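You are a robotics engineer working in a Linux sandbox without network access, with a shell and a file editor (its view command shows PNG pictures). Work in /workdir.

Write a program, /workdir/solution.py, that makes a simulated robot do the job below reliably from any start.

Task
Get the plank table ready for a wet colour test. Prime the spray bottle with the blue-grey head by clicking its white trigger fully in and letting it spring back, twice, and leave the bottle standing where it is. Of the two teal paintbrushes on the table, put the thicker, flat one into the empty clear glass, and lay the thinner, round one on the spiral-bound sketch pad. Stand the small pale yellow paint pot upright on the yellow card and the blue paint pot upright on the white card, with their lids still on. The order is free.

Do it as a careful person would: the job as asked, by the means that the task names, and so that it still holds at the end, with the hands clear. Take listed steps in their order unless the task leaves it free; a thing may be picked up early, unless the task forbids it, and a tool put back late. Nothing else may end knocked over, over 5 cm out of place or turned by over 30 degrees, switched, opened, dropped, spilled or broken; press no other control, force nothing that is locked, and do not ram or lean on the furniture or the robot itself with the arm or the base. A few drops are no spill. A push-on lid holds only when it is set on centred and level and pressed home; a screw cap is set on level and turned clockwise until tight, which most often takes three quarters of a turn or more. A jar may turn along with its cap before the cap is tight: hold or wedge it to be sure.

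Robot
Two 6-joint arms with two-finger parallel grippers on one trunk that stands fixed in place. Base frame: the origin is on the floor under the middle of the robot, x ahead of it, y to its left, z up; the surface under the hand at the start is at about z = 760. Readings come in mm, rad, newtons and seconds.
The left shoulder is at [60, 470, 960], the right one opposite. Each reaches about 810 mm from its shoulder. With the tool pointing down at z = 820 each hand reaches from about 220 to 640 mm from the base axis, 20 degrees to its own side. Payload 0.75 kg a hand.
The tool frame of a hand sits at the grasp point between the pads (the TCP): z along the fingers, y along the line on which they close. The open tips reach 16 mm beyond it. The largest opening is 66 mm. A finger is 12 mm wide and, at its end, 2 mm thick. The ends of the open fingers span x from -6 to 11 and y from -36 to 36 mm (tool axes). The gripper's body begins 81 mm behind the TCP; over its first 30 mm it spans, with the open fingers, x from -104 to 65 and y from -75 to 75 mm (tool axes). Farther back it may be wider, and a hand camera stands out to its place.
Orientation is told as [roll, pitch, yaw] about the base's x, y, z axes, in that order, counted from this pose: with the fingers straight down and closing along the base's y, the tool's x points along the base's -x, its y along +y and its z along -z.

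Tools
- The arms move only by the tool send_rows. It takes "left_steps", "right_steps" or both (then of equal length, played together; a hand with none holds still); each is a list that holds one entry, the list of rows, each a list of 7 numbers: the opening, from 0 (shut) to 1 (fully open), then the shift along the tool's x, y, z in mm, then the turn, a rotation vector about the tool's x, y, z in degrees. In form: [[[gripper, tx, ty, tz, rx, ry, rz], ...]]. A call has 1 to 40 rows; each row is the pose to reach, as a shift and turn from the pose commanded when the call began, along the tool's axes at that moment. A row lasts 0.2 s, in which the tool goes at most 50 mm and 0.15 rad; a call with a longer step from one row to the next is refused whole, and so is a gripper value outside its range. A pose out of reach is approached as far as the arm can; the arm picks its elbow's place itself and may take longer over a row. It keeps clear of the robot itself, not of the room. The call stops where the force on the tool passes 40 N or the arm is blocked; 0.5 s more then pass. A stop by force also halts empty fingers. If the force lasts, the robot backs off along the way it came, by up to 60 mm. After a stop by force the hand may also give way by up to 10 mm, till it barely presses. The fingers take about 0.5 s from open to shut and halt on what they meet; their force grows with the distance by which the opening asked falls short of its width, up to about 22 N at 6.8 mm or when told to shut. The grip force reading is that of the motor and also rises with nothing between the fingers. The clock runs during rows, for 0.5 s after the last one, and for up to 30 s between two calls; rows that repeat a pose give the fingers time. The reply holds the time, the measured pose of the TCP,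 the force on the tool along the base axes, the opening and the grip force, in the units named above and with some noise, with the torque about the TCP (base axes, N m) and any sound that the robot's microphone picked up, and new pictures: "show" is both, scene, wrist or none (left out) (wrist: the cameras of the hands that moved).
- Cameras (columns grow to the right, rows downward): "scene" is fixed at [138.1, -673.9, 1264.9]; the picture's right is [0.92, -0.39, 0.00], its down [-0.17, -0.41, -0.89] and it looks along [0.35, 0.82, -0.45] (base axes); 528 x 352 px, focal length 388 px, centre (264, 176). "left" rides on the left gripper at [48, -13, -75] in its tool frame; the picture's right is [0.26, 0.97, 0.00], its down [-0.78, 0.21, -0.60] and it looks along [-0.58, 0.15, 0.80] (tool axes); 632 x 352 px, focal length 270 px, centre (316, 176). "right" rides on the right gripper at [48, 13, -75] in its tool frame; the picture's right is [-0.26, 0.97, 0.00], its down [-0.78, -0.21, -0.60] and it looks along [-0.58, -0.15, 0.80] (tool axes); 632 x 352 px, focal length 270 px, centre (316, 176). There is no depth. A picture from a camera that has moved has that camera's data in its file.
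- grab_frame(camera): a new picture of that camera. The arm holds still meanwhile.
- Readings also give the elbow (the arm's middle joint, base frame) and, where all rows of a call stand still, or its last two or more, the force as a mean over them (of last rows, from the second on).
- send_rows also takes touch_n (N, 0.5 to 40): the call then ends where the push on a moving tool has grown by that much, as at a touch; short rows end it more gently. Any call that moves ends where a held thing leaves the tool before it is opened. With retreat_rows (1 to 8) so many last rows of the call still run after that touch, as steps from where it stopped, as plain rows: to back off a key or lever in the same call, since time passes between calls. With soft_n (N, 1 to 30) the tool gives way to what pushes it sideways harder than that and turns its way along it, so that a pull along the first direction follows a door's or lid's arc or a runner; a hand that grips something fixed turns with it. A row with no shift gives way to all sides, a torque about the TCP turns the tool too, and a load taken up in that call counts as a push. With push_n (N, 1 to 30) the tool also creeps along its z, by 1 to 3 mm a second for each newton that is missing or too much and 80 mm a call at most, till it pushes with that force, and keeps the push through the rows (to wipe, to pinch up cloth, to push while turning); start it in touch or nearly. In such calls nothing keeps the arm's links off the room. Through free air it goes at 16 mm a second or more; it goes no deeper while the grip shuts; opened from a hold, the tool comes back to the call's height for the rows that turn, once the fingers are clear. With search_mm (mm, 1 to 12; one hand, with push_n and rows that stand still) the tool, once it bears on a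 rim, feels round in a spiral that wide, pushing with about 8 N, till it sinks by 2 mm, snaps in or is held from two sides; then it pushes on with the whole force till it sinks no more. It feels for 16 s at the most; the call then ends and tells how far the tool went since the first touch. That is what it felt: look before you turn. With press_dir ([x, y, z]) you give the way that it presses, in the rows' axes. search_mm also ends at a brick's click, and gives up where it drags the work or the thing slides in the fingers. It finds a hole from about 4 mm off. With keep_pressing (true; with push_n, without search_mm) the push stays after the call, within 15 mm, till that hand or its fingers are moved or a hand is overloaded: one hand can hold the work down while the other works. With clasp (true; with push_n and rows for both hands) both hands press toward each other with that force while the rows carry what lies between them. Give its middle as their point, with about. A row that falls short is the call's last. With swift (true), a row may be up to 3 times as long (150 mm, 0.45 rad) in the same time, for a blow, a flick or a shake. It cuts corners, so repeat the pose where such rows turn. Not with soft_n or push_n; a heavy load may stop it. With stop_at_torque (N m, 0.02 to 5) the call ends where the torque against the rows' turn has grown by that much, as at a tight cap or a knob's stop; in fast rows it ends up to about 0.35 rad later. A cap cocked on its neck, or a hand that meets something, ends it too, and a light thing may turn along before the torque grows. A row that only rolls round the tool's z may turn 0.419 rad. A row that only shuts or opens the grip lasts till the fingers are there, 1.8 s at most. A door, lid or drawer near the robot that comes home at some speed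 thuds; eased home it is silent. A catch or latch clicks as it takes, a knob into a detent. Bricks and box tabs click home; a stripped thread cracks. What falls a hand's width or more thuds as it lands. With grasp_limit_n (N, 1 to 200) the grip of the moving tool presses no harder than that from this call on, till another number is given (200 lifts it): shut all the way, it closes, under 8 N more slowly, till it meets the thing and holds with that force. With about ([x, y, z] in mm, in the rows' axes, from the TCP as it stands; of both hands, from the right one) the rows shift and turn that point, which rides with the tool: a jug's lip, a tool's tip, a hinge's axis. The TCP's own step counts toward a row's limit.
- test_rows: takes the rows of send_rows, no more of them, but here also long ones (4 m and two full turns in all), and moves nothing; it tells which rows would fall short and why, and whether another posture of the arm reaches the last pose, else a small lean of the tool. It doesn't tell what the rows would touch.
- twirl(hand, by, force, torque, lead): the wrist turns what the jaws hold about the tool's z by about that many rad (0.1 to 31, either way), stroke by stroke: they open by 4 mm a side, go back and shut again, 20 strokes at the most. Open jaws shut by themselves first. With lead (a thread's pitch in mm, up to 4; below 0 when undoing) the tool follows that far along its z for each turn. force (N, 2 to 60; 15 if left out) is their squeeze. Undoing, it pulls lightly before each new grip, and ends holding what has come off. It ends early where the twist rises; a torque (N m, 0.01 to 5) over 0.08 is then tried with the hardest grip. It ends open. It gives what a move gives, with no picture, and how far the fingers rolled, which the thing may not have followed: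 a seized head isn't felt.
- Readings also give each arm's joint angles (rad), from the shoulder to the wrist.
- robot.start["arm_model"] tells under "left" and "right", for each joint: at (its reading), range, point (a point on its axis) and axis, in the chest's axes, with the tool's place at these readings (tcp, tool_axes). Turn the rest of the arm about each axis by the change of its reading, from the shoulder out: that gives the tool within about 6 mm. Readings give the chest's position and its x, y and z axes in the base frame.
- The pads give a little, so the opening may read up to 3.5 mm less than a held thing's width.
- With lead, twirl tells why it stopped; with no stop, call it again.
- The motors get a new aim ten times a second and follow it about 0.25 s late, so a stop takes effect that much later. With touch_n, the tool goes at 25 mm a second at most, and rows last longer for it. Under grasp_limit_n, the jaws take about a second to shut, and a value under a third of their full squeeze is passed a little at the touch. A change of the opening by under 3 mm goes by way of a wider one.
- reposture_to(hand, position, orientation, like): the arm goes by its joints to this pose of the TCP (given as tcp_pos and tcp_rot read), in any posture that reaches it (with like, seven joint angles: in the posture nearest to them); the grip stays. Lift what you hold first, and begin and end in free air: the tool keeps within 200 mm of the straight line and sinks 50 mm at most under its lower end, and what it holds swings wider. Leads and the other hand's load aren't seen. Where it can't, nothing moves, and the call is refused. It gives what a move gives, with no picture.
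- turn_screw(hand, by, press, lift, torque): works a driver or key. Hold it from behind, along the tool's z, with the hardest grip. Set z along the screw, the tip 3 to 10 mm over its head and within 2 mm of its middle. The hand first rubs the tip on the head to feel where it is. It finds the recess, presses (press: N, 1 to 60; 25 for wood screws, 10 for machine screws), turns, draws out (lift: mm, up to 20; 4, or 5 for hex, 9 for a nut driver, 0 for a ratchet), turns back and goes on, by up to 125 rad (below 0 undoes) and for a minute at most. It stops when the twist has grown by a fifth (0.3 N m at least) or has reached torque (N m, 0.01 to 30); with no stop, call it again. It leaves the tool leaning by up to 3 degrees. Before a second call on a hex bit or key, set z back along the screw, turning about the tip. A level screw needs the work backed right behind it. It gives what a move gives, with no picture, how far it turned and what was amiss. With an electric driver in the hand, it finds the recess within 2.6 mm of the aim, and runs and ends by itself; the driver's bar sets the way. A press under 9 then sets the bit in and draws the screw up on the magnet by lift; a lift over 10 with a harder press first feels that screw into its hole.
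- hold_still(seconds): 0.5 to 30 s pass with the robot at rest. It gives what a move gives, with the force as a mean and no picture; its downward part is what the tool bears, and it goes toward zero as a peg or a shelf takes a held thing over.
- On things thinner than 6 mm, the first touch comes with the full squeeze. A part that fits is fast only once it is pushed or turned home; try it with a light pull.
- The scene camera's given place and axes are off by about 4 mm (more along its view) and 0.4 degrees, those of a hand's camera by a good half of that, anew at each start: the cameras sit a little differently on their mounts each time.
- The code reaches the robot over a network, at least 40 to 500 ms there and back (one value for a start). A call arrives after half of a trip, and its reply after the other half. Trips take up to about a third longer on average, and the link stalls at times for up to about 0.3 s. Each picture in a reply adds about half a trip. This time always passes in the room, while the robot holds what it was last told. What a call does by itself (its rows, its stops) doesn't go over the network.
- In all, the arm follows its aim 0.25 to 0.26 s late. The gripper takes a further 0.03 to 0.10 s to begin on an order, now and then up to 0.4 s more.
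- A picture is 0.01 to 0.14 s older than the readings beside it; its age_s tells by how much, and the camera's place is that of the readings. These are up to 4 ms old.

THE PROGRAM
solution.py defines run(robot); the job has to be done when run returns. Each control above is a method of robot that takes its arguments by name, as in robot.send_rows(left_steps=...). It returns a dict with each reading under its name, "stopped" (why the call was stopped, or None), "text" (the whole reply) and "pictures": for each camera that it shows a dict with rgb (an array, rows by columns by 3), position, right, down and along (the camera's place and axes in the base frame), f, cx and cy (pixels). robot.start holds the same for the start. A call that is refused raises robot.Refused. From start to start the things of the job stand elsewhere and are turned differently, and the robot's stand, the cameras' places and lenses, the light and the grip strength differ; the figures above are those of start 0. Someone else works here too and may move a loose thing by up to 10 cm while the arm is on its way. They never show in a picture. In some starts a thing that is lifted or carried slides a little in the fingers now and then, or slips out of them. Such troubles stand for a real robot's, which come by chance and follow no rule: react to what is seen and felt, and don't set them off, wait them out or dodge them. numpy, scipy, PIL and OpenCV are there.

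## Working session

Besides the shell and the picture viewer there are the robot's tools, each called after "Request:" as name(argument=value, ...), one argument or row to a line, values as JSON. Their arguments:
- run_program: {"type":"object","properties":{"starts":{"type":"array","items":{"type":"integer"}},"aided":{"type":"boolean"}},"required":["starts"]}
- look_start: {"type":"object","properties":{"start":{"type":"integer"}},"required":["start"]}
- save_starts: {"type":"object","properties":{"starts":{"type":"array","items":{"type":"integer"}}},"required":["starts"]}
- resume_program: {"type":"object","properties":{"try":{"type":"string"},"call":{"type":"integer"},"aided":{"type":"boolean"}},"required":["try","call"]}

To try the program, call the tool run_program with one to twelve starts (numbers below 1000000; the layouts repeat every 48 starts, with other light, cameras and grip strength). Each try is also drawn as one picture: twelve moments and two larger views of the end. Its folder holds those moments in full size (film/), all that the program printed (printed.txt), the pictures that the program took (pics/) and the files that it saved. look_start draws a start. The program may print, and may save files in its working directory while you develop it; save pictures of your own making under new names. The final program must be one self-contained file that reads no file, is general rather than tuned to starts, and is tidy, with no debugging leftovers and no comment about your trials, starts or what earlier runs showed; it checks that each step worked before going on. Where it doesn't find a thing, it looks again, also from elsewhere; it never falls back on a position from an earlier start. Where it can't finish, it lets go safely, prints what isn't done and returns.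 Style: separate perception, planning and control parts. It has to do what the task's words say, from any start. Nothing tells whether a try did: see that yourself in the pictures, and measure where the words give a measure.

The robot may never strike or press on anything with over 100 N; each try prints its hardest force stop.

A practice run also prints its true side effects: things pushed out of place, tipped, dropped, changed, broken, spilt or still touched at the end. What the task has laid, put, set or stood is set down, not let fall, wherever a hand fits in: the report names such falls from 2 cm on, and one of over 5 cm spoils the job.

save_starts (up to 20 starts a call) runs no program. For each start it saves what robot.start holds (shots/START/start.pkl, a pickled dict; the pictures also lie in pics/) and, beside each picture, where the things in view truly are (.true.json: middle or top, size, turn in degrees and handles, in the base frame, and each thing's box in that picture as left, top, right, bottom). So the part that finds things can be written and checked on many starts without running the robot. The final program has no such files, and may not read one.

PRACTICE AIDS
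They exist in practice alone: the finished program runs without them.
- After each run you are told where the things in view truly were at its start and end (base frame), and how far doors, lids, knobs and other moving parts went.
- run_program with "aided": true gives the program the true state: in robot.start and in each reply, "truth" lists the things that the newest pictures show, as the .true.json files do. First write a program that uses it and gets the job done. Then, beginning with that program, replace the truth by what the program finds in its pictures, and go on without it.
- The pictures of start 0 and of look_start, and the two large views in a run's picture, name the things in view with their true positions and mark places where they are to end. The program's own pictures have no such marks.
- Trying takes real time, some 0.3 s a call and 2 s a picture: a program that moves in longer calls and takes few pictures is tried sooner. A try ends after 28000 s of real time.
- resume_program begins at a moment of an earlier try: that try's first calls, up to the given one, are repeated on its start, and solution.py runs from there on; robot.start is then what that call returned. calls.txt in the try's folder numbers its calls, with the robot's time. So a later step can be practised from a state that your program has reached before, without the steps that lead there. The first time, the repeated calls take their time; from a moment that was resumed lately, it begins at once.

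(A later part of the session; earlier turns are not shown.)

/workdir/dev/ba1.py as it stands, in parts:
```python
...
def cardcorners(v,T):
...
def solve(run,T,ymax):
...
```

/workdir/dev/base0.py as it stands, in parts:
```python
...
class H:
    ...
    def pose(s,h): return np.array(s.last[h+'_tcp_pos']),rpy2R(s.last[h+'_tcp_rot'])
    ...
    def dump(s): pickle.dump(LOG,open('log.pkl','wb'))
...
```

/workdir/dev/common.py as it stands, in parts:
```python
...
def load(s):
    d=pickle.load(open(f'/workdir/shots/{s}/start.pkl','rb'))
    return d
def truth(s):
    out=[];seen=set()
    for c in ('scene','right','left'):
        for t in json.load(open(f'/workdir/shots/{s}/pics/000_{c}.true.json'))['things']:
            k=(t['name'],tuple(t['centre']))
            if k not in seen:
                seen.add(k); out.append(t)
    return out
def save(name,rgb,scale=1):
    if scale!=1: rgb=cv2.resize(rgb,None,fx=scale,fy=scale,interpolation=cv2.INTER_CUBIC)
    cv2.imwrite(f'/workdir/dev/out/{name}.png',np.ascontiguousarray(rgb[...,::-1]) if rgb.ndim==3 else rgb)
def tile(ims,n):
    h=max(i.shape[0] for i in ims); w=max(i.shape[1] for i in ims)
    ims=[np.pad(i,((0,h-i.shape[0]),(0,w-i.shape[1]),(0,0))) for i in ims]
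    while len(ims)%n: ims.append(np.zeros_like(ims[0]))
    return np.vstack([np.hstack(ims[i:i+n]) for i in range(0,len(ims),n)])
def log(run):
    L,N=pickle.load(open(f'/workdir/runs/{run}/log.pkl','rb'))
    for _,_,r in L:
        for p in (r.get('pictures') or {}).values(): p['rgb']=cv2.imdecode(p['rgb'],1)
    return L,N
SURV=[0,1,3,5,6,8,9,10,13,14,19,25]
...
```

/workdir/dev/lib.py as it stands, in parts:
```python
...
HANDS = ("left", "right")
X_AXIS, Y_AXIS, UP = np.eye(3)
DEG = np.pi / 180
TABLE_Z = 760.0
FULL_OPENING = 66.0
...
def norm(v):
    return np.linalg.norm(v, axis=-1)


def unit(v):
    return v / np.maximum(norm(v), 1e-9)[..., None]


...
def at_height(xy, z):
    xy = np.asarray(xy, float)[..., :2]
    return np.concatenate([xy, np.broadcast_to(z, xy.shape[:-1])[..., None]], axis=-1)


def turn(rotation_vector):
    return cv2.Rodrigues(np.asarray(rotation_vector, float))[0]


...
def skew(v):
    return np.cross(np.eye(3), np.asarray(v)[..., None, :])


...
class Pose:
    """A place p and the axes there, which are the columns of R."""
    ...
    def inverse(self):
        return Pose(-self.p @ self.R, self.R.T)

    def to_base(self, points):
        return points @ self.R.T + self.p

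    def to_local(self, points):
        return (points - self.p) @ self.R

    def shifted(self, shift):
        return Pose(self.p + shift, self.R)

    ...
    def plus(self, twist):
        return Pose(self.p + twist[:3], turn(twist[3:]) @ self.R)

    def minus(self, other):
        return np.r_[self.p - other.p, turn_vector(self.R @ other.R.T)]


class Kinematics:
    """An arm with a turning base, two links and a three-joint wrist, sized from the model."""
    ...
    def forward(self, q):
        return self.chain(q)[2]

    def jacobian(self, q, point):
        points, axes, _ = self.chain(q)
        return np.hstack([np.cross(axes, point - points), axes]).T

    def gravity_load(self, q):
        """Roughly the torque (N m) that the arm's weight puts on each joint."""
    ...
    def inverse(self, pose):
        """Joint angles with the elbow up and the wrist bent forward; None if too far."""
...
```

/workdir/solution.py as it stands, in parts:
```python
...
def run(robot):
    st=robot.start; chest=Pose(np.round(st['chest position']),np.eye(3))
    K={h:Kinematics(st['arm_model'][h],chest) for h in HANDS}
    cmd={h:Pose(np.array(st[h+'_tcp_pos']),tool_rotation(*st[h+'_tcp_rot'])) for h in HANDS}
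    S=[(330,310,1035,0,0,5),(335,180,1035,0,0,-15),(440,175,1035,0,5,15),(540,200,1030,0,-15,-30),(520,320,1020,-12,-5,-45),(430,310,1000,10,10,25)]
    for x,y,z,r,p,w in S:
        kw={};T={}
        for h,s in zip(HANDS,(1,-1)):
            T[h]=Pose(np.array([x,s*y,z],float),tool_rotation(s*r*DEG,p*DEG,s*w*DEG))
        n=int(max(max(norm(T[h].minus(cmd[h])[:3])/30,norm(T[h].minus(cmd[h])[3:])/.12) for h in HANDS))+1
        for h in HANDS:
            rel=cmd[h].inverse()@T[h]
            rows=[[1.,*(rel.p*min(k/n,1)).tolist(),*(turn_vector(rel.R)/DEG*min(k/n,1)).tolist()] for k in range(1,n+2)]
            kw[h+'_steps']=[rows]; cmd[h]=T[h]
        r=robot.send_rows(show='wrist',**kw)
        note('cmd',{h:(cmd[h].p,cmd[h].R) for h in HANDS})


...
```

View /workdir/dev/out/tips.png

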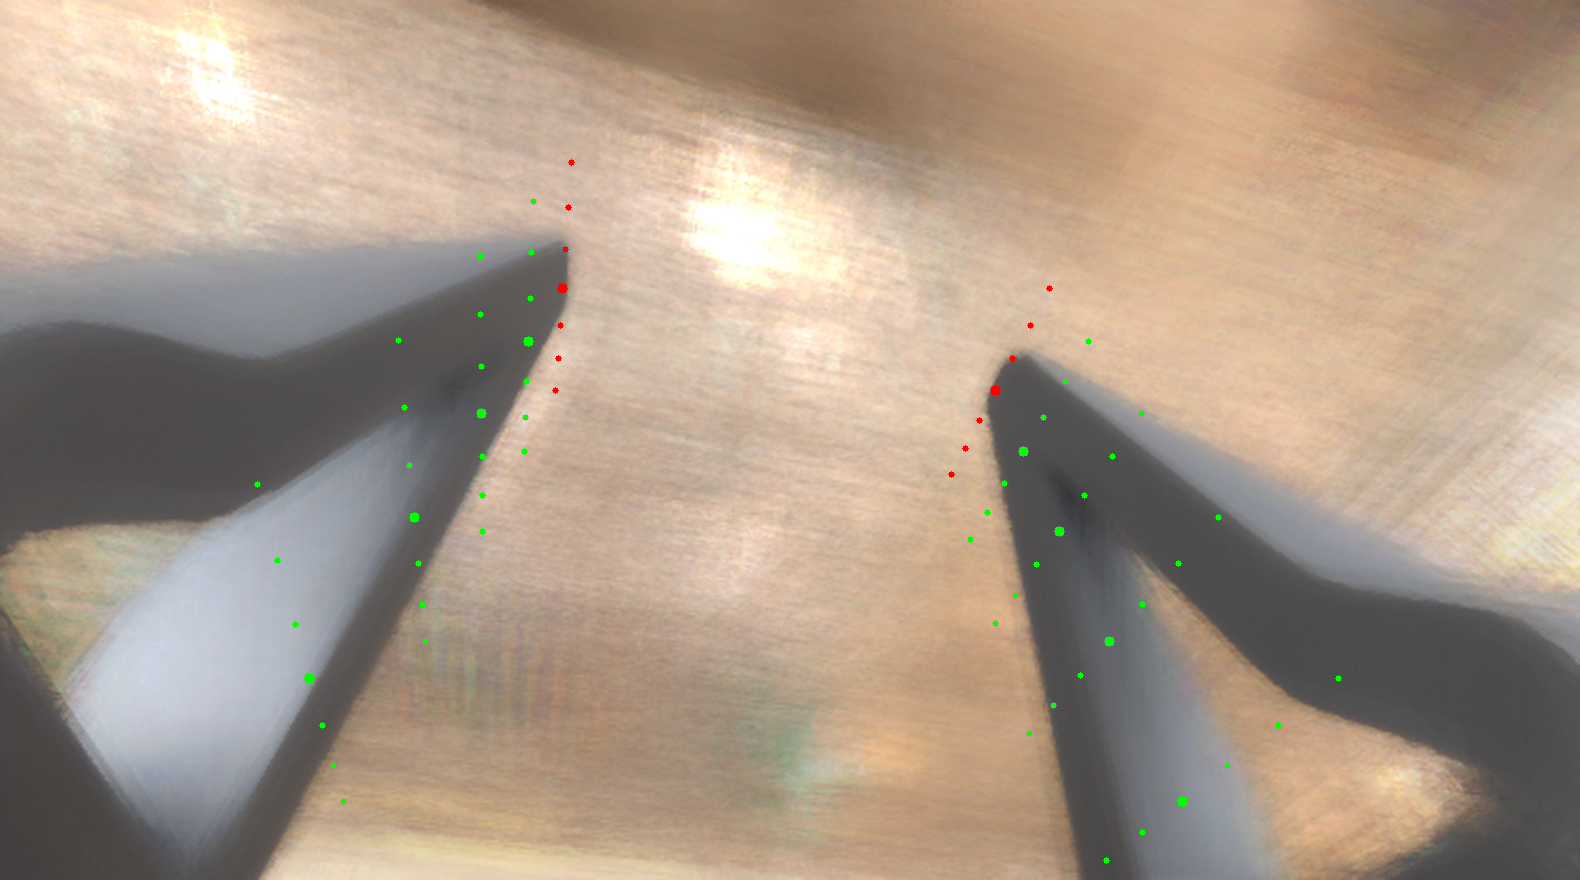

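```bash
cd /workdir/src; cat > p2_locate.py <<'E'


# ======================================================================================
# Perception: where the hands truly are
# ======================================================================================

FINGER_TIP = np.array([2.0, 0.0, 16.0])
# Three edges of an open finger near its end, in the tool frame: upper, end and lower.
FINGER_EDGES = np.array([[[7.6, 34.6, 15.0], [16.6, 44.4, -16.0]],
                         [[6.6, 34.0, 16.2], [-2.0, 34.0, 16.2]],
                         [[-2.6, 34.0, 16.0], [-8.0, 34.0, -16.0]]])
# Outlines of the two fingers in the left hand's picture, open and shut.
FINGER_OUTLINES = np.array([
    [[[227, 95], [227, 121], [103, 352], [-200, 352], [-150, 140], [0, 112], [100, 102]],
     [[322, 118], [322, 142], [322, 352], [80, 352], [135, 170], [175, 148], [205, 150]]],
    [[[407, 139], [394, 159], [432, 352], [800, 352], [760, 270], [600, 232], [560, 221]],
     [[322, 118], [322, 142], [322, 352], [560, 352], [552, 245], [520, 216], [435, 188]]]],
    float)


def blur(image, sigma):
    return cv2.GaussianBlur(np.asarray(image, np.float32), (0, 0), sigma)


def grow(mask, pixels):
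    """Widens a mask, or shrinks it for a negative number of pixels."""
    disc = cv2.getStructuringElement(cv2.MORPH_ELLIPSE, (2 * abs(pixels) + 1,) * 2)
    return (cv2.dilate if pixels > 0 else cv2.erode)(mask.astype(np.uint8), disc) > 0


def sample(image, pixels):
    """The image's values at any array of pixels; zero outside."""
    flat = np.clip(pixels, -1e4, 1e4).reshape(-1, 2).astype(np.float32)
    sheet = np.vstack([flat, np.zeros((-len(flat) % 256, 2), np.float32)]).reshape(-1, 256, 2)
    values = cv2.remap(np.asarray(image, np.float32), sheet, None, cv2.INTER_LINEAR)
    return values.reshape(-1, *image.shape[2:])[:len(flat)].reshape(pixels.shape[:-1]
                                                                    + image.shape[2:])


def climb(score, start, steps, halvings=4):
    """A local maximum of score, by steps along each parameter that get ever finer."""
    best, steps = np.array(start, float), np.array(steps, float)
    best_score = score(best)
    for _ in range(halvings + 1):
        for _ in range(12):
            trials = [best + sign * step for step in np.diag(steps) if step.any()
                      for sign in (1, -1)]
            scores = [score(trial) for trial in trials]
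            if max(scores) <= best_score:
                break
            best, best_score = trials[int(np.argmax(scores))], max(scores)
        steps /= 2
    return best, best_score


class Picture:
    """A camera's picture; pose has the picture's right, down and along as its axes."""

    def __init__(self, data):
        self.rgb = np.asarray(data["rgb"])
        self.focal = data["f"]
        self.centre = np.array([data["cx"], data["cy"]]) - 0.5
        axes = np.column_stack([data["right"], data["down"], data["along"]])
        self.pose = Pose(np.array(data["position"], float), Rotation.from_matrix(axes).as_matrix())
        self.free = np.ones(self.rgb.shape[:2], bool)

    def project(self, points, pose=None):
        local = (pose or self.pose).to_local(points)
        depth = local[..., 2:]
        pixels = self.focal * local[..., :2] / np.maximum(depth, 1.0) + self.centre
        return np.where(depth > 1.0, pixels, -1e4)

    def rays(self, pixels):
        return at_height((pixels - self.centre) / self.focal, 1.0) @ self.pose.R.T

    def on_plane(self, pixels, z):
        rays = self.rays(pixels)
        return self.pose.p + rays * (z - self.pose.p[2]) / np.minimum(rays[..., 2:], -1e-3)

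    def sees(self, points):
        return sample(self.free, self.project(points)) > 0.99

    def from_above(self, image, z=TABLE_Z):
        """The image as a plan of the level plane at height z."""
        local = np.column_stack([self.pose.R[1], self.pose.R[0],
                                 self.pose.to_local(at_height(PLAN_CORNER, z))])
        lens = np.array([[self.focal, 0, self.centre[0]], [0, self.focal, self.centre[1]],
                         [0, 0, 1]])
        plan = cv2.warpPerspective(np.asarray(image, np.float32), lens @ local, PLAN_SHAPE[::-1],
                                   flags=cv2.INTER_LINEAR | cv2.WARP_INVERSE_MAP)
        plan[local[2, 0] * PLAN_COLUMNS + local[2, 1] * PLAN_ROWS + local[2, 2] < 10] = 0
        return plan


# Plans have a pixel a millimetre, with rows along x and columns along y.
PLAN_CORNER = np.array([220.0, -620.0])
PLAN_SHAPE = (700, 1200)
PLAN_ROWS, PLAN_COLUMNS = np.indices(PLAN_SHAPE, np.float32)


def plan_distance(point):
    x, y = point[:2] - PLAN_CORNER
    return cv2.magnitude(PLAN_ROWS - np.float32(x), PLAN_COLUMNS - np.float32(y))


class HandPicture(Picture):
    """A hand camera's picture, with the joint readings it was taken at."""

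    def __init__(self, data, model, opening):
        super().__init__(data)
        self.model = model
        self.joints = model.kinematics.inverse(self.pose @ model.told_mount.inverse())
        self.pose = model.camera(self.joints)
        share = opening / FULL_OPENING
        outlines = share * FINGER_OUTLINES[:, 0] + (1 - share) * FINGER_OUTLINES[:, 1]
        fingers = np.zeros(self.free.shape, np.uint8)
        for outline in outlines:
            cv2.fillPoly(fingers, [np.int32(outline)], 1)
        self.fingers = (fingers if model.hand == "left" else fingers[:, ::-1]) > 0
        self.free = ~grow(self.fingers, 9)
        self.grain = self.grain_pose = self.has_grain = None

    def flatten_grain(self, wood):
        """Keeps a plan of the wood's grain, as the present pose has it."""
        height = self.pose.p[2] - TABLE_Z
        shade = np.log(cv2.cvtColor(self.rgb, cv2.COLOR_RGB2GRAY) + np.float32(10))
        shade = self.from_above(blur(shade, np.clip(0.4 * self.focal / height, 0.3, 1.5)))
        known = (self.from_above(wood & self.free) > 0.99) & (
            plan_distance(self.pose.p) < min(450, 2.6 * height))
        known = known.astype(np.float32)
        level = cv2.blur(shade * known, (15, 15)) / (cv2.blur(known, (15, 15)) + 1e-3)
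        self.grain = ((blur(shade, 0.9) - level) * known).astype(np.float16)
        self.has_grain = cv2.blur(known, (2 * PATCH + 1,) * 2) > 0.93
        self.grain_pose = self.pose


class HandModel:
    """How a hand and its camera truly lie for given joint readings.

    The parameters are the joints' zero errors, the give of four joints under gravity, and a
    turn of the camera about the finger tips.
    """

    SPREAD = np.array([1.5, 1.5, 2.0, 3.0, 3.0, 3.0, 0.08, 0.12, 0.5, 0.5, 0.2, 0.2, 0.2]) * DEG
    PLAY = np.array([0.1, 0.08, 0.1, 0.15, 0.15, 0.15]) * DEG

    def __init__(self, hand, start):
        self.hand = hand
        chest = Pose(np.round(start["chest position"]), np.eye(3))
        told = start["arm_model"][hand]
        self.kinematics = Kinematics(told, chest)
        joints = np.array(told["at"])[Kinematics.MOVING_JOINTS] * self.kinematics.signs
        self.told_mount = (self.kinematics.forward(joints).inverse()
                           @ Picture(start["pictures"][hand]).pose)
        self.mount = self.told_mount
        self.parameters = np.zeros(len(self.SPREAD))

    def true_joints(self, joints):
        give = self.parameters[6:10] * self.kinematics.gravity_load(joints)[1:5]
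        return joints + self.parameters[:6] + np.r_[0.0, give, 0.0]

    def camera_in_tool(self):
        return Pose(FINGER_TIP, turn(self.parameters[10:])) @ self.mount.shifted(-FINGER_TIP)

    def camera(self, joints):
        return self.kinematics.forward(self.true_joints(joints)) @ self.camera_in_tool()

    def linearised(self, joints):
        """The camera's pose, its slope by the parameters, and its covariance from play."""
        true = self.true_joints(joints)
        tool = self.kinematics.forward(true)
        camera = tool @ self.camera_in_tool()
        by_joints = self.kinematics.jacobian(true, camera.p)
        by_give = by_joints[:, 1:5] * self.kinematics.gravity_load(joints)[1:5]
        by_mount = np.vstack([skew(tool.to_base(FINGER_TIP) - camera.p) @ tool.R, tool.R])
        covariance = (by_joints * self.PLAY ** 2) @ by_joints.T + np.diag(
            [0.2 ** 2] * 3 + [(0.02 * DEG) ** 2] * 3)
        return camera, np.hstack([by_joints, by_give, by_mount]), covariance

    def fit_mount(self, pictures):
        """Shifts the camera on its mount till the open fingers' edges fit the pictures."""
        sharpness = blur(np.mean([edge_strength(picture.rgb) for picture in pictures], 0), 0.8)
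        shares = np.linspace(0.1, 0.9, 14)[:, None, None]
        edge = (1 - shares) * FINGER_EDGES[:, 0] + shares * FINGER_EDGES[:, 1]
        edges = np.array([edge, edge * [1, -1, 1]])

        def score(shift):
            pixels = pictures[0].project(edges, self.told_mount.shifted(shift))
            return np.sqrt(sample(sharpness, pixels)).mean()

        rough = max(product(np.arange(-4, 4.1, 0.5), np.arange(-4, 4.1, 0.5), (-2, 0, 2)),
                    key=lambda shift: score(np.array(shift)))
        self.mount = self.told_mount.shifted(climb(score, rough, [0.4, 0.4, 0.8])[0])


def edge_strength(rgb):
    shade = blur(np.log(rgb + np.float32(10)), 0.7)
    return np.sqrt(sum(np.sum(cv2.Sobel(shade, cv2.CV_32F, *order) ** 2, axis=2)
                       for order in ((1, 0), (0, 1)))) / 8


PATCH = 13


def match_grain(first, second, reach, region):
    """Pixels of two pictures that show the same spots of wood, or None."""
    spots = first.has_grain & second.has_grain & region
    edge = PATCH + reach
    spots[:edge] = spots[-edge:] = spots[:, :edge] = spots[:, -edge:] = False
    spots = np.argwhere(spots[::9, ::9]) * 9
    pairs = []
    for i, j in spots[np.linspace(0, len(spots) - 1, min(len(spots), 110)).astype(int)]:
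        patch = first.grain[i - PATCH:i + PATCH + 1, j - PATCH:j + PATCH + 1]
        window = second.grain[i - edge:i + edge + 1, j - edge:j + edge + 1]
        fit = cv2.matchTemplate(np.float32(window), np.float32(patch), cv2.TM_CCOEFF_NORMED)
        a, b = np.unravel_index(fit.argmax(), fit.shape)
        if fit[a, b] < 0.72 or min(a, b) == 0 or max(a, b) == 2 * reach:
            continue
        w = fit[a - 1:a + 2, b - 1:b + 2].astype(float)
        mixed = (w[0, 2] + w[2, 0] - w[0, 0] - w[2, 2]) / 4
        curvature = np.array([[2 * w[1, 1] - w[0, 1] - w[2, 1], mixed],
                              [mixed, 2 * w[1, 1] - w[1, 0] - w[1, 2]]])
        if np.linalg.eigvalsh(curvature)[0] > 0.008:
            fine = np.linalg.solve(curvature, [w[2, 1] - w[0, 1], w[1, 2] - w[1, 0]]) / 2
            pairs.append([[i, j], [i + a - reach + fine[0], j + b - reach + fine[1]]])
    if len(pairs) < 8:
        return None
    pairs = np.array(pairs) + PLAN_CORNER
    _, agree = cv2.estimateAffine2D(pairs[:, 0].copy(), pairs[:, 1].copy(),
                                    ransacReprojThreshold=0.8 + 0.08 * reach)
    if agree is None or agree.sum() < 8:
        return None
    pairs = at_height(pairs[agree.ravel() > 0], TABLE_Z)
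    return (first.project(pairs[:, 0], first.grain_pose),
            second.project(pairs[:, 1], second.grain_pose))


class Locator:
    """Finds the true pose of every hand picture and, with them, each hand's model.

    Spots of grain that two pictures share must fall on the same spot of the table, and each
    picture must lie near where its hand's model puts it.
    """

    MATCH_NOISE = 0.5

    def __init__(self, start):
        self.models = {hand: HandModel(hand, start) for hand in HANDS}
        self.pictures = []
        self.links = {}
        self.table = np.ones(PLAN_SHAPE, bool)
        self.wood_colour = {}

    def calibrate(self, pictures):
        """Begins with overlapping pictures from high above, taken with open fingers."""
        self.pictures = list(pictures)
        for hand, model in self.models.items():
            own = [picture for picture in pictures if picture.model is model]
            model.fit_mount(own)
            self.wood_colour[hand] = self.usual_colour(own)
        for reach, across in ((24, False), (10, False), (34, True), (6, True)):
            for picture in pictures:
                picture.flatten_grain(self.wood(picture))
            self.links = {}
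            for first, second in product(range(len(pictures)), repeat=2):
                same_hand = pictures[first].model is pictures[second].model
                if first < second and (same_hand or across):
                    self.link(first, second, min(reach, 8) if across and same_hand else reach)
            self.adjust(6, lenience=reach / 4)
        self.outline_table()

    def add(self, picture):
        """Locates a further picture by the earlier ones; tells whether any of them matched."""
        index = len(self.pictures)
        self.pictures.append(picture)
        for reach in (12, 4):
            picture.flatten_grain(self.wood(picture))
            shown = (picture.has_grain & self.table)[::6, ::6]
            shared = [np.sum(other.has_grain[::6, ::6] & shown) for other in self.pictures[:-1]]
            linked = 0
            for other in np.argsort(shared)[::-1][:8]:
                if shared[other] > 8 and linked < 4:
                    linked += self.link(other, index, reach)
            before = picture.pose
            self.adjust(3, lenience=reach / 4)
            if norm(picture.pose.minus(before) * [1, 1, 1, 200, 200, 200]) < 1.0:
                break
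        return linked > 0

    @staticmethod
    def usual_colour(pictures):
        middle = at_height(np.mgrid[420:760:6, -260:260:6].reshape(2, -1).T, TABLE_Z)
        return np.median(np.vstack([sample(p.rgb, p.project(middle[p.sees(middle)]))
                                    for p in pictures]), axis=0)

    def wood(self, picture):
        colour = np.log((blur(picture.rgb, 2) + 8) / (self.wood_colour[picture.model.hand] + 8))
        shade = colour.mean(axis=2, keepdims=True)
        return grow((norm(colour - shade) < 0.17) & (shade[..., 0] < 0.62), -2)

    def link(self, first, second, reach):
        pixels = match_grain(self.pictures[first], self.pictures[second], reach, self.table)
        if pixels is not None:
            self.links[first, second] = pixels
        return pixels is not None

    def outline_table(self):
        spots = []
        for (first, second), pixels in self.links.items():
            a, b = (self.pictures[i].on_plane(p, TABLE_Z) for i, p in zip((first, second), pixels))
            spots.append(a[norm(a - b) < 0.6, :2] - PLAN_CORNER)
        table = np.zeros(PLAN_SHAPE, np.uint8)
        cv2.fillConvexPoly(table, cv2.convexHull(np.int32(np.vstack(spots)[:, ::-1])), 1)
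        self.table = table > 0

    def adjust(self, rounds, lenience):
        """Gauss-Newton over all poses and both models, with outliers weighed down."""
        size = len(HandModel.SPREAD)
        first_model = 6 * len(self.pictures)
        slots = {hand: first_model + size * k + np.arange(size) for k, hand in enumerate(HANDS)}
        for tolerance in np.geomspace(max(lenience, 0.5), 0.5, rounds):
            normal = np.zeros((first_model + 2 * size,) * 2)
            gradient = np.zeros(len(normal))

            def include(slot, slope, weighted_slope, residual):
                normal[np.ix_(slot, slot)] += weighted_slope.T @ slope
                gradient[slot] += weighted_slope.T @ residual

            for hand, model in self.models.items():
                include(slots[hand], np.eye(size), np.diag(model.SPREAD ** -2), model.parameters)
            for i, picture in enumerate(self.pictures):
                expected, by_model, covariance = picture.model.linearised(picture.joints)
                slope = np.hstack([np.eye(6), -by_model])
                include(np.r_[6 * i:6 * i + 6, slots[picture.model.hand]], slope,
                        np.linalg.solve(covariance, slope), picture.pose.minus(expected))
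            for (i, j), pixels in self.links.items():
                pair = self.pictures[i], self.pictures[j]
                a, b = (picture.on_plane(p, TABLE_Z) for picture, p in zip(pair, pixels))
                slope = np.hstack([self.spot_slope(pair[0], (a + b) / 2),
                                   -self.spot_slope(pair[1], (a + b) / 2)])
                weight = self.MATCH_NOISE ** -2 / (1 + (norm(a - b) / tolerance) ** 2)
                include(np.r_[6 * i:6 * i + 6, 6 * j:6 * j + 6], slope,
                        slope * np.repeat(weight, 2)[:, None], (a - b)[:, :2].ravel())
            step = -np.linalg.solve(normal, gradient)
            for i, picture in enumerate(self.pictures):
                picture.pose = picture.pose.plus(step[6 * i:6 * i + 6])
            for hand, model in self.models.items():
                model.parameters = model.parameters + step[slots[hand]]

    @staticmethod
    def spot_slope(picture, spots):
        """How the spots seen on the table move as the picture's pose changes."""
        rays = spots - picture.pose.p
        onto_table = np.eye(3)[:2] - (rays[:, :2] / rays[:, 2:])[:, :, None] * UP
        return np.concatenate([onto_table, -onto_table @ skew(rays)], axis=2).reshape(-1, 6)
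E
cd ../dev; cat > mk.sh <<'E'
#!/bin/bash
# builds dev/lib.py from the parts; with an argument also solution.py (dbg | final | an experiment file)
cd /workdir; cat src/p*.py > dev/lib.py
cat >> dev/lib.py <<'F'

def dbg(*a): print(*a)
def note(*a): pass
F
if [ "$1" = final ]; then cat src/p*.py | grep -v '^\s*\(dbg\|note\)(' > solution.py
elif [ "$1" = dbg ]; then cat src/p*.py dev/dbg.py > solution.py
elif [ -n "$1" ]; then cat src/p*.py dev/$1 dev/dbg.py > solution.py; fi
E
chmod +x mk.sh; ./mk.sh; cat > tips2.py <<'E'
from lib import *
from common import *
import lib
np.set_printoptions(precision=2)
S=[]
for s in SURV:
    L,N=log(f'004_start{s}')
    for h in HANDS:
        m=HandModel(h,L[0][2]); P=[HandPicture(r['pictures'][h],m,66) for _,_,r in L[1:]]
        S.append((m,P,blur(np.mean([edge_strength(p.rgb) for p in P],0),.8)))
for it in range(3):
    for m,P,_ in S: m.fit_mount(P)
    sh=np.array([(m.mount.p)*[1,1 if m.hand=='right' else -1,1] for m,P,_ in S]); print(sh.mean(0),sh.std(0))
    shares=np.linspace(0.1,0.9,14)[:,None,None]
    def sc(x):
        E=x.reshape(3,2,3); e=(1-shares)*E[:,0]+shares*E[:,1]; e=np.array([e,e*[1,-1,1]])
        return np.mean([np.sqrt(sample(g,P[0].project(e,m.mount))).mean() for m,P,g in S])
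    st=np.array([[[.3,.3,0]]*2,[[0,.3,.3]]*2,[[.3,.3,0]]*2]).ravel()
    x=lib.FINGER_EDGES.ravel()
    for k in range(2): x,b=climb(sc,x,st,3)
    lib.FINGER_EDGES[:]=x.reshape(3,2,3); print(x,b)
ims=[]
for m,P,g in S[:12]:
    im=cv2.resize(np.dstack([np.clip(g*1200,0,255).astype(np.uint8)]*3),None,fx=2,fy=2)
    E=lib.FINGER_EDGES; e=(1-shares)*E[:,0]+shares*E[:,1]; e=np.array([e,e*[1,-1,1]])
    for u in P[0].project(e,m.mount).reshape(-1,2): im[int(2*u[1]+1),int(2*u[0]+1)]=(255,0,0)
    ims.append(im[160:400,330:930])
save('tips',tile(ims,3))
E
time python3 tips2.py
```

```text
[ 47.36  12.85 -76.12] [1.49 1.37 2.43]
[  8.27  35.12  15.    15.85  44.48 -16.     6.6   33.7   15.3   -2.    33.59  15.08  -2.52  33.96  16.   -10.66  35.46 -16.  ] 0.5479306
[ 47.42  12.86 -76.14] [1.39 1.33 2.32]
[  8.27  35.2   15.    15.74  44.81 -16.     6.6   33.7   15.26  -2.    33.55  15.04  -2.34  33.89  16.   -11.11  35.69 -16.  ] 0.55273354
[ 47.42  12.87 -76.16] [1.4  1.32 2.31]
[  8.27  35.2   15.    15.7   44.93 -16.     6.6   33.7   15.26  -2.    33.55  15.04  -2.3   33.89  16.   -11.11  35.69 -16.  ] 0.5529897
real	0m12.340s
user	0m11.477s
sys	0m0.874s
```

View /workdir/dev/out/tips.png

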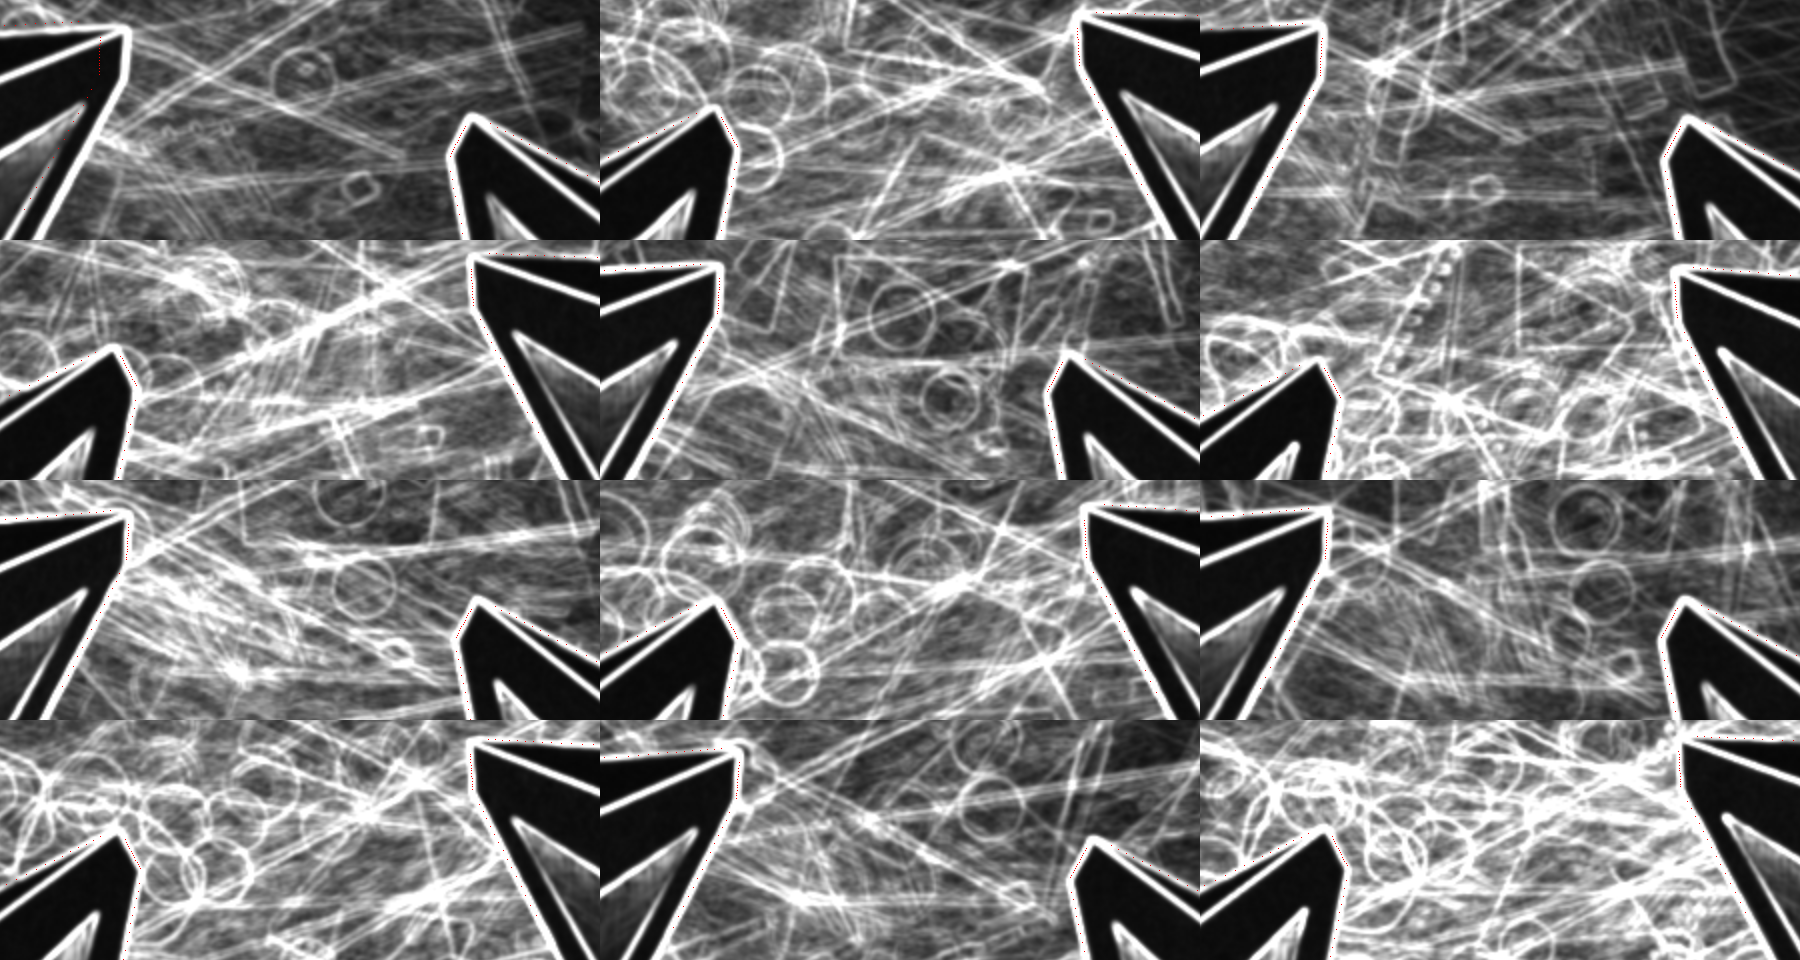

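```bash
cd /workdir/src; python3 - <<'E'
s=open('p2_locate.py').read()
s=s.replace("""FINGER_EDGES = np.array([[[7.6, 34.6, 15.0], [16.6, 44.4, -16.0]],
                         [[6.6, 34.0, 16.2], [-2.0, 34.0, 16.2]],
                         [[-2.6, 34.0, 16.0], [-8.0, 34.0, -16.0]]])""","""FINGER_EDGES = np.array([[[8.3, 35.2, 15.0], [15.7, 44.9, -16.0]],
                         [[6.6, 33.6, 15.6], [-2.0, 33.5, 15.4]],
                         [[-2.3, 33.8, 16.0], [-11.1, 35.6, -16.0]]])""")
s=s.replace("blur(np.mean([edge_strength(picture.rgb) for picture in pictures], 0), 0.8)","blur(np.median([edge_strength(picture.rgb) for picture in pictures], 0), 1.0)")
s=s.replace("""max(product(np.arange(-4, 4.1, 0.5), np.arange(-4, 4.1, 0.5), (-2, 0, 2)),""","""max(product(np.arange(-5, 5.1, 0.5), np.arange(-5, 5.1, 0.5), [0.0]),""")
s=s.replace("shade = blur(np.log(rgb + np.float32(10)), 0.7)","shade = blur(np.log(rgb + np.float32(60)), 0.7)")
open('p2_locate.py','w').write(s)
E
cd ../dev; ./mk.sh; sed -i 's/blur(np.mean(\[edge_strength(p.rgb) for p in P\],0),.8)/blur(np.median([edge_strength(p.rgb) for p in P],0),1.)/; s/print(sh.mean(0),sh.std(0))/print(sh.mean(0),sh.std(0),sh[:,2])/' tips2.py; python3 tips2.py
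cat > loc.py <<'E'
from lib import *
from common import *
import time,sys
def survey(run):
    L,N=log(run); st=L[0][2]; loc=Locator(st)
    P=[HandPicture(r['pictures'][h],loc.models[h],66) for _,_,r in L[1:7] for h in HANDS]
    loc.calibrate(P); return loc,L
if __name__=='__main__':
  from ba1 import cardcorners,back
  for s in SURV:
    t=time.time(); loc,L=survey(f'004_start{s}'); t=time.time()-t
    E=[]
    for p in loc.pictures:
        v=dict(p=dict(rgb=p.rgb,f=p.focal,cx=316,cy=176),R=p.pose.R,c=p.pose.p)
        E+=[(p.on_plane(u.astype(float),760)-X)[:2] for u,X in cardcorners(v,truth(s))]
    dev=np.array([p.pose.minus(p.model.camera(p.joints))*[1,1,1,57,57,57] for p in loc.pictures])
    cross=sum(loc.pictures[i].model is not loc.pictures[j].model for i,j in loc.links)
    print(s,'%.1fs'%t,len(loc.links),cross,'card err',np.mean(E,0) if E else None,np.std(E,0) if E else None,'dev',np.round(dev.std(0),2).tolist())
    for h in HANDS: print('    ',np.round(loc.models[h].parameters/DEG,2).tolist())
    for p in loc.pictures: p.grain=p.has_grain=None
    pickle.dump(loc,open(f'out/loc{s}.pkl','wb'))
E
python3 loc.py
```

```text
[ 47.47  12.66 -75.87] [1.48 1.25 1.79] [-75.05 -76.34 -74.42 -77.48 -76.28 -76.02 -78.29 -73.35 -76.56 -78.47 -76.78 -78.58 -76.89 -73.91 -76.41 -77.96 -73.06 -73.82 -77.07 -72.71 -75.21 -73.02 -77.07 -76.18]
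[  8.3   35.01  15.    15.66  45.27 -16.     6.6   33.6   15.56  -2.    33.46  15.25  -2.15  33.69  16.   -11.55  35.79 -16.  ] 0.3977567
[ 47.46  12.68 -75.86] [1.48 1.19 1.81] [-75.05 -76.29 -74.37 -77.48 -77.28 -76.12 -78.24 -73.3  -76.51 -78.47 -76.78 -78.53 -76.89 -73.91 -76.31 -77.91 -73.01 -73.82 -77.07 -72.66 -75.26 -73.02 -76.97 -75.43]
[  8.3   35.01  15.    15.66  45.27 -16.     6.6   33.6   15.56  -2.    33.42  15.21  -1.89  33.54  16.   -11.77  35.86 -16.  ] 0.3997124
[ 47.49  12.75 -75.97] [1.51 1.2  1.89] [-75.25 -76.29 -74.32 -77.43 -76.58 -76.12 -78.24 -73.25 -76.41 -78.27 -76.73 -78.43 -76.79 -73.86 -77.11 -77.86 -72.96 -73.72 -76.97 -72.71 -75.16 -72.92 -76.92 -78.88]
[  8.3   35.01  15.    15.66  45.27 -16.     6.6   33.6   15.64  -2.    33.39  15.1   -1.96  33.54  16.   -11.77  35.86 -16.  ] 0.40557432
0 6.1s 40 11 card err [-8.2  2.9] [11.7  2.4] dev [0.43, 0.48, 0.34, 0.08, 0.09, 0.05]
     [-0.92, 0.08, -1.0, 2.69, 1.9, 2.05, 0.02, 0.01, 0.19, 0.47, -0.3, -0.02, 0.02]
     [0.74, -0.01, 0.21, -1.48, -0.42, -4.02, 0.01, -0.02, -0.15, -0.1, 0.04, 0.12, -0.02]
1 6.4s 45 17 card err [-1.5 -0.2] [8.7 0.4] dev [0.22, 0.18, 0.22, 0.02, 0.07, 0.04]
     [1.09, 0.04, 0.34, -2.41, -0.64, 1.7, -0.01, 0.01, 0.01, -0.01, 0.16, -0.08, 0.01]
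     [1.13, 0.12, 0.43, -2.6, -2.2, -3.01, -0.01, -0.0, 0.07, -0.12, -0.04, 0.11, -0.01]
3 6.8s 48 18 card err [-7.5 -0.1] [24.6  1.5] dev [0.44, 0.36, 0.32, 0.08, 0.1, 0.05]
     [1.27, 0.0, -0.41, -2.98, -1.64, 0.07, 0.0, -0.0, -0.17, 0.46, -0.23, -0.02, 0.01]
     [-0.51, 0.18, 0.27, 1.32, -2.74, -3.33, -0.01, -0.02, -0.42, -0.24, -0.09, -0.08, -0.01]
5 8.0s 48 18 card err [-2.7 -9.6] [11.9 16.2] dev [0.39, 0.3, 0.28, 0.05, 0.06, 0.05]
     [0.6, -0.29, 0.77, -3.32, -2.45, 1.97, -0.01, 0.02, 0.14, -0.15, 0.19, -0.09, 0.0]
     [-0.79, -0.28, 0.94, 0.17, -0.1, 3.02, -0.02, 0.01, 0.1, -0.03, 0.13, 0.02, 0.01]
6 7.4s 47 17 card err [-1.6  0.7] [2.7 0.5] dev [0.31, 0.23, 0.17, 0.05, 0.07, 0.04]
     [0.97, 0.15, 0.29, -2.04, 0.18, -1.08, -0.02, 0.01, -0.1, 0.1, 0.13, -0.01, -0.0]
     [0.06, 0.19, 0.39, 0.26, -0.82, 0.91, -0.02, -0.0, -0.14, -0.27, -0.12, -0.04, 0.01]
8 5.7s 45 15 card err [-1.9 -0.5] [0.5 0.5] dev [0.34, 0.24, 0.34, 0.07, 0.05, 0.02]
     [-0.71, 0.09, 0.15, 1.52, -0.09, -1.83, 0.01, -0.01, 0.11, -0.07, 0.03, 0.1, -0.01]
     [0.92, 0.02, 0.8, -2.76, -0.26, 2.08, -0.01, -0.02, -0.32, -0.16, 0.09, 0.02, 0.01]
9 7.0s 44 15 card err [-2.4  2. ] [11.  1.] dev [0.47, 0.71, 0.25, 0.09, 0.11, 0.06]
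     [-0.13, 0.26, 0.27, 0.87, -0.26, -0.72, -0.02, -0.01, -0.25, 0.07, -0.04, 0.17, -0.0]
     [-0.69, -0.03, -1.16, 2.73, 0.73, -2.35, 0.02, 0.04, 0.41, 0.49, 0.46, -0.29, -0.02]
10 7.1s 48 18 card err [ 3.6 -2.6] [4.4 1.2] dev [0.37, 0.22, 0.32, 0.05, 0.08, 0.04]
     [0.14, 0.27, -0.53, -1.14, -0.79, 0.71, -0.01, 0.0, 0.09, 0.24, -0.24, 0.09, 0.01]
     [0.31, 0.39, 0.21, -1.56, -0.44, 0.9, -0.02, -0.03, -0.12, -0.14, -0.18, 0.32, 0.01]
13 6.9s 44 14 card err [-0.1  1.4] [0.5 0.4] dev [0.33, 0.58, 0.37, 0.08, 0.08, 0.04]
     [0.1, -0.1, 0.28, -0.05, 0.04, -3.46, 0.01, -0.02, -0.11, -0.14, 0.1, 0.15, -0.02]
     [-1.55, -0.25, 0.33, 3.54, 0.9, -1.2, 0.01, -0.0, -0.17, -0.17, -0.38, 0.06, -0.0]
14 7.0s 44 19 card err [0.2 6. ] [2.2 0.8] dev [0.13, 0.36, 0.11, 0.04, 0.04, 0.04]
     [1.06, -0.15, 0.3, -0.35, 1.95, -3.72, 0.01, -0.01, -0.11, -0.19, 0.09, 0.05, -0.02]
     [0.07, 0.07, 0.11, 1.93, -1.76, 2.92, -0.01, -0.01, -0.1, -0.11, -0.32, 0.2, 0.02]
19 7.4s 43 14 card err [-3.7  1.2] [0.9 0.5] dev [0.35, 0.23, 0.28, 0.06, 0.08, 0.03]
     [-0.66, 0.09, 0.29, 1.9, 0.21, -0.65, 0.0, 0.0, -0.02, -0.08, -0.0, -0.09, -0.01]
     [-1.13, 0.03, 0.21, 2.81, 1.34, -3.25, -0.0, 0.0, 0.06, -0.07, 0.03, 0.16, -0.01]
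25 7.2s 42 13 card err [-3.1 -5.3] [16.8  0.9] dev [0.29, 0.29, 0.21, 0.05, 0.05, 0.03]
     [-0.05, 0.09, 0.02, -1.81, -2.89, -1.81, -0.01, -0.01, 0.06, -0.19, 0.0, 0.27, -0.01]
     [-0.91, 0.06, -0.35, 0.57, 0.68, 2.29, -0.01, 0.02, 0.13, 0.24, 0.2, 0.03, 0.01]
```

```bash
cd /workdir/src; python3 - <<'E'
s=open('p2_locate.py').read()
a=s.index("        def score(shift):"); b=s.index("def edge_strength")
s=s[:a]+"""        axes = np.array([*self.told_mount.R.T[:2], unit(FINGER_TIP - self.told_mount.p)])

        def score(shift):
            pixels = pictures[0].project(edges, self.told_mount.shifted(shift @ axes))
            return np.sqrt(sample(sharpness, pixels)).mean()

        across = np.arange(-4.5, 4.6, 0.5)
        rough = max(np.array(list(product(across, across, (-4, -2, 0, 2, 4)))), key=score)
        self.mount = self.told_mount.shifted(climb(score, rough, [0.3, 0.3, 1.0])[0] @ axes)


"""+s[b:]
s=s.replace("""[[[8.3, 35.2, 15.0], [15.7, 44.9, -16.0]],
                         [[6.6, 33.6, 15.6], [-2.0, 33.5, 15.4]],
                         [[-2.3, 33.8, 16.0], [-11.1, 35.6, -16.0]]]""","""[[[8.3, 35.0, 15.0], [15.7, 45.3, -16.0]],
                         [[6.6, 33.6, 15.6], [-2.0, 33.4, 15.2]],
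                         [[-2.0, 33.6, 16.0], [-11.7, 35.8, -16.0]]]""")
open('p2_locate.py','w').write(s)
E
cd ../dev; ./mk.sh; python3 tips2.py | tail -2; python3 loc.py > /dev/null; python3 -c "
from lib import *
from common import *
ims=[]
for s in (0,1,5,9,14,25):
    loc=pickle.load(open(f'out/loc{s}.pkl','rb'))
    A=[]
    for p in loc.pictures:
        o=p.from_above(p.rgb); m=p.from_above(p.free)>.99; m&=plan_distance(p.pose.p)<480; o[~m]=np.nan; A.append(o[80:620,140:1060])
    im=np.nan_to_num(np.nanmedian(A,0)).astype(np.uint8)
    t=loc.table[80:620,140:1060]; im[t&~grow(t,-1)]=(255,0,0)
    ims.append(im[::-1,::-1])
save('o',tile(ims,2))
" 2>/dev/null
```

```text
[ 47.72  12.98 -76.57] [1.77 0.87 2.24] [-79.79 -76.18 -74.3  -77.43 -79.21 -76.05 -78.13 -73.24 -76.35 -78.31 -76.66 -78.43 -76.73 -80.16 -78.85 -77.79 -72.95 -73.64 -76.9  -72.66 -75.21 -72.92 -76.92 -78.83]
[  8.3   35.15  15.    15.66  45.38 -16.     6.6   33.56  15.49  -2.    33.32  14.9   -1.96  33.52  16.   -11.77  35.88 -16.  ] 0.42410675
```

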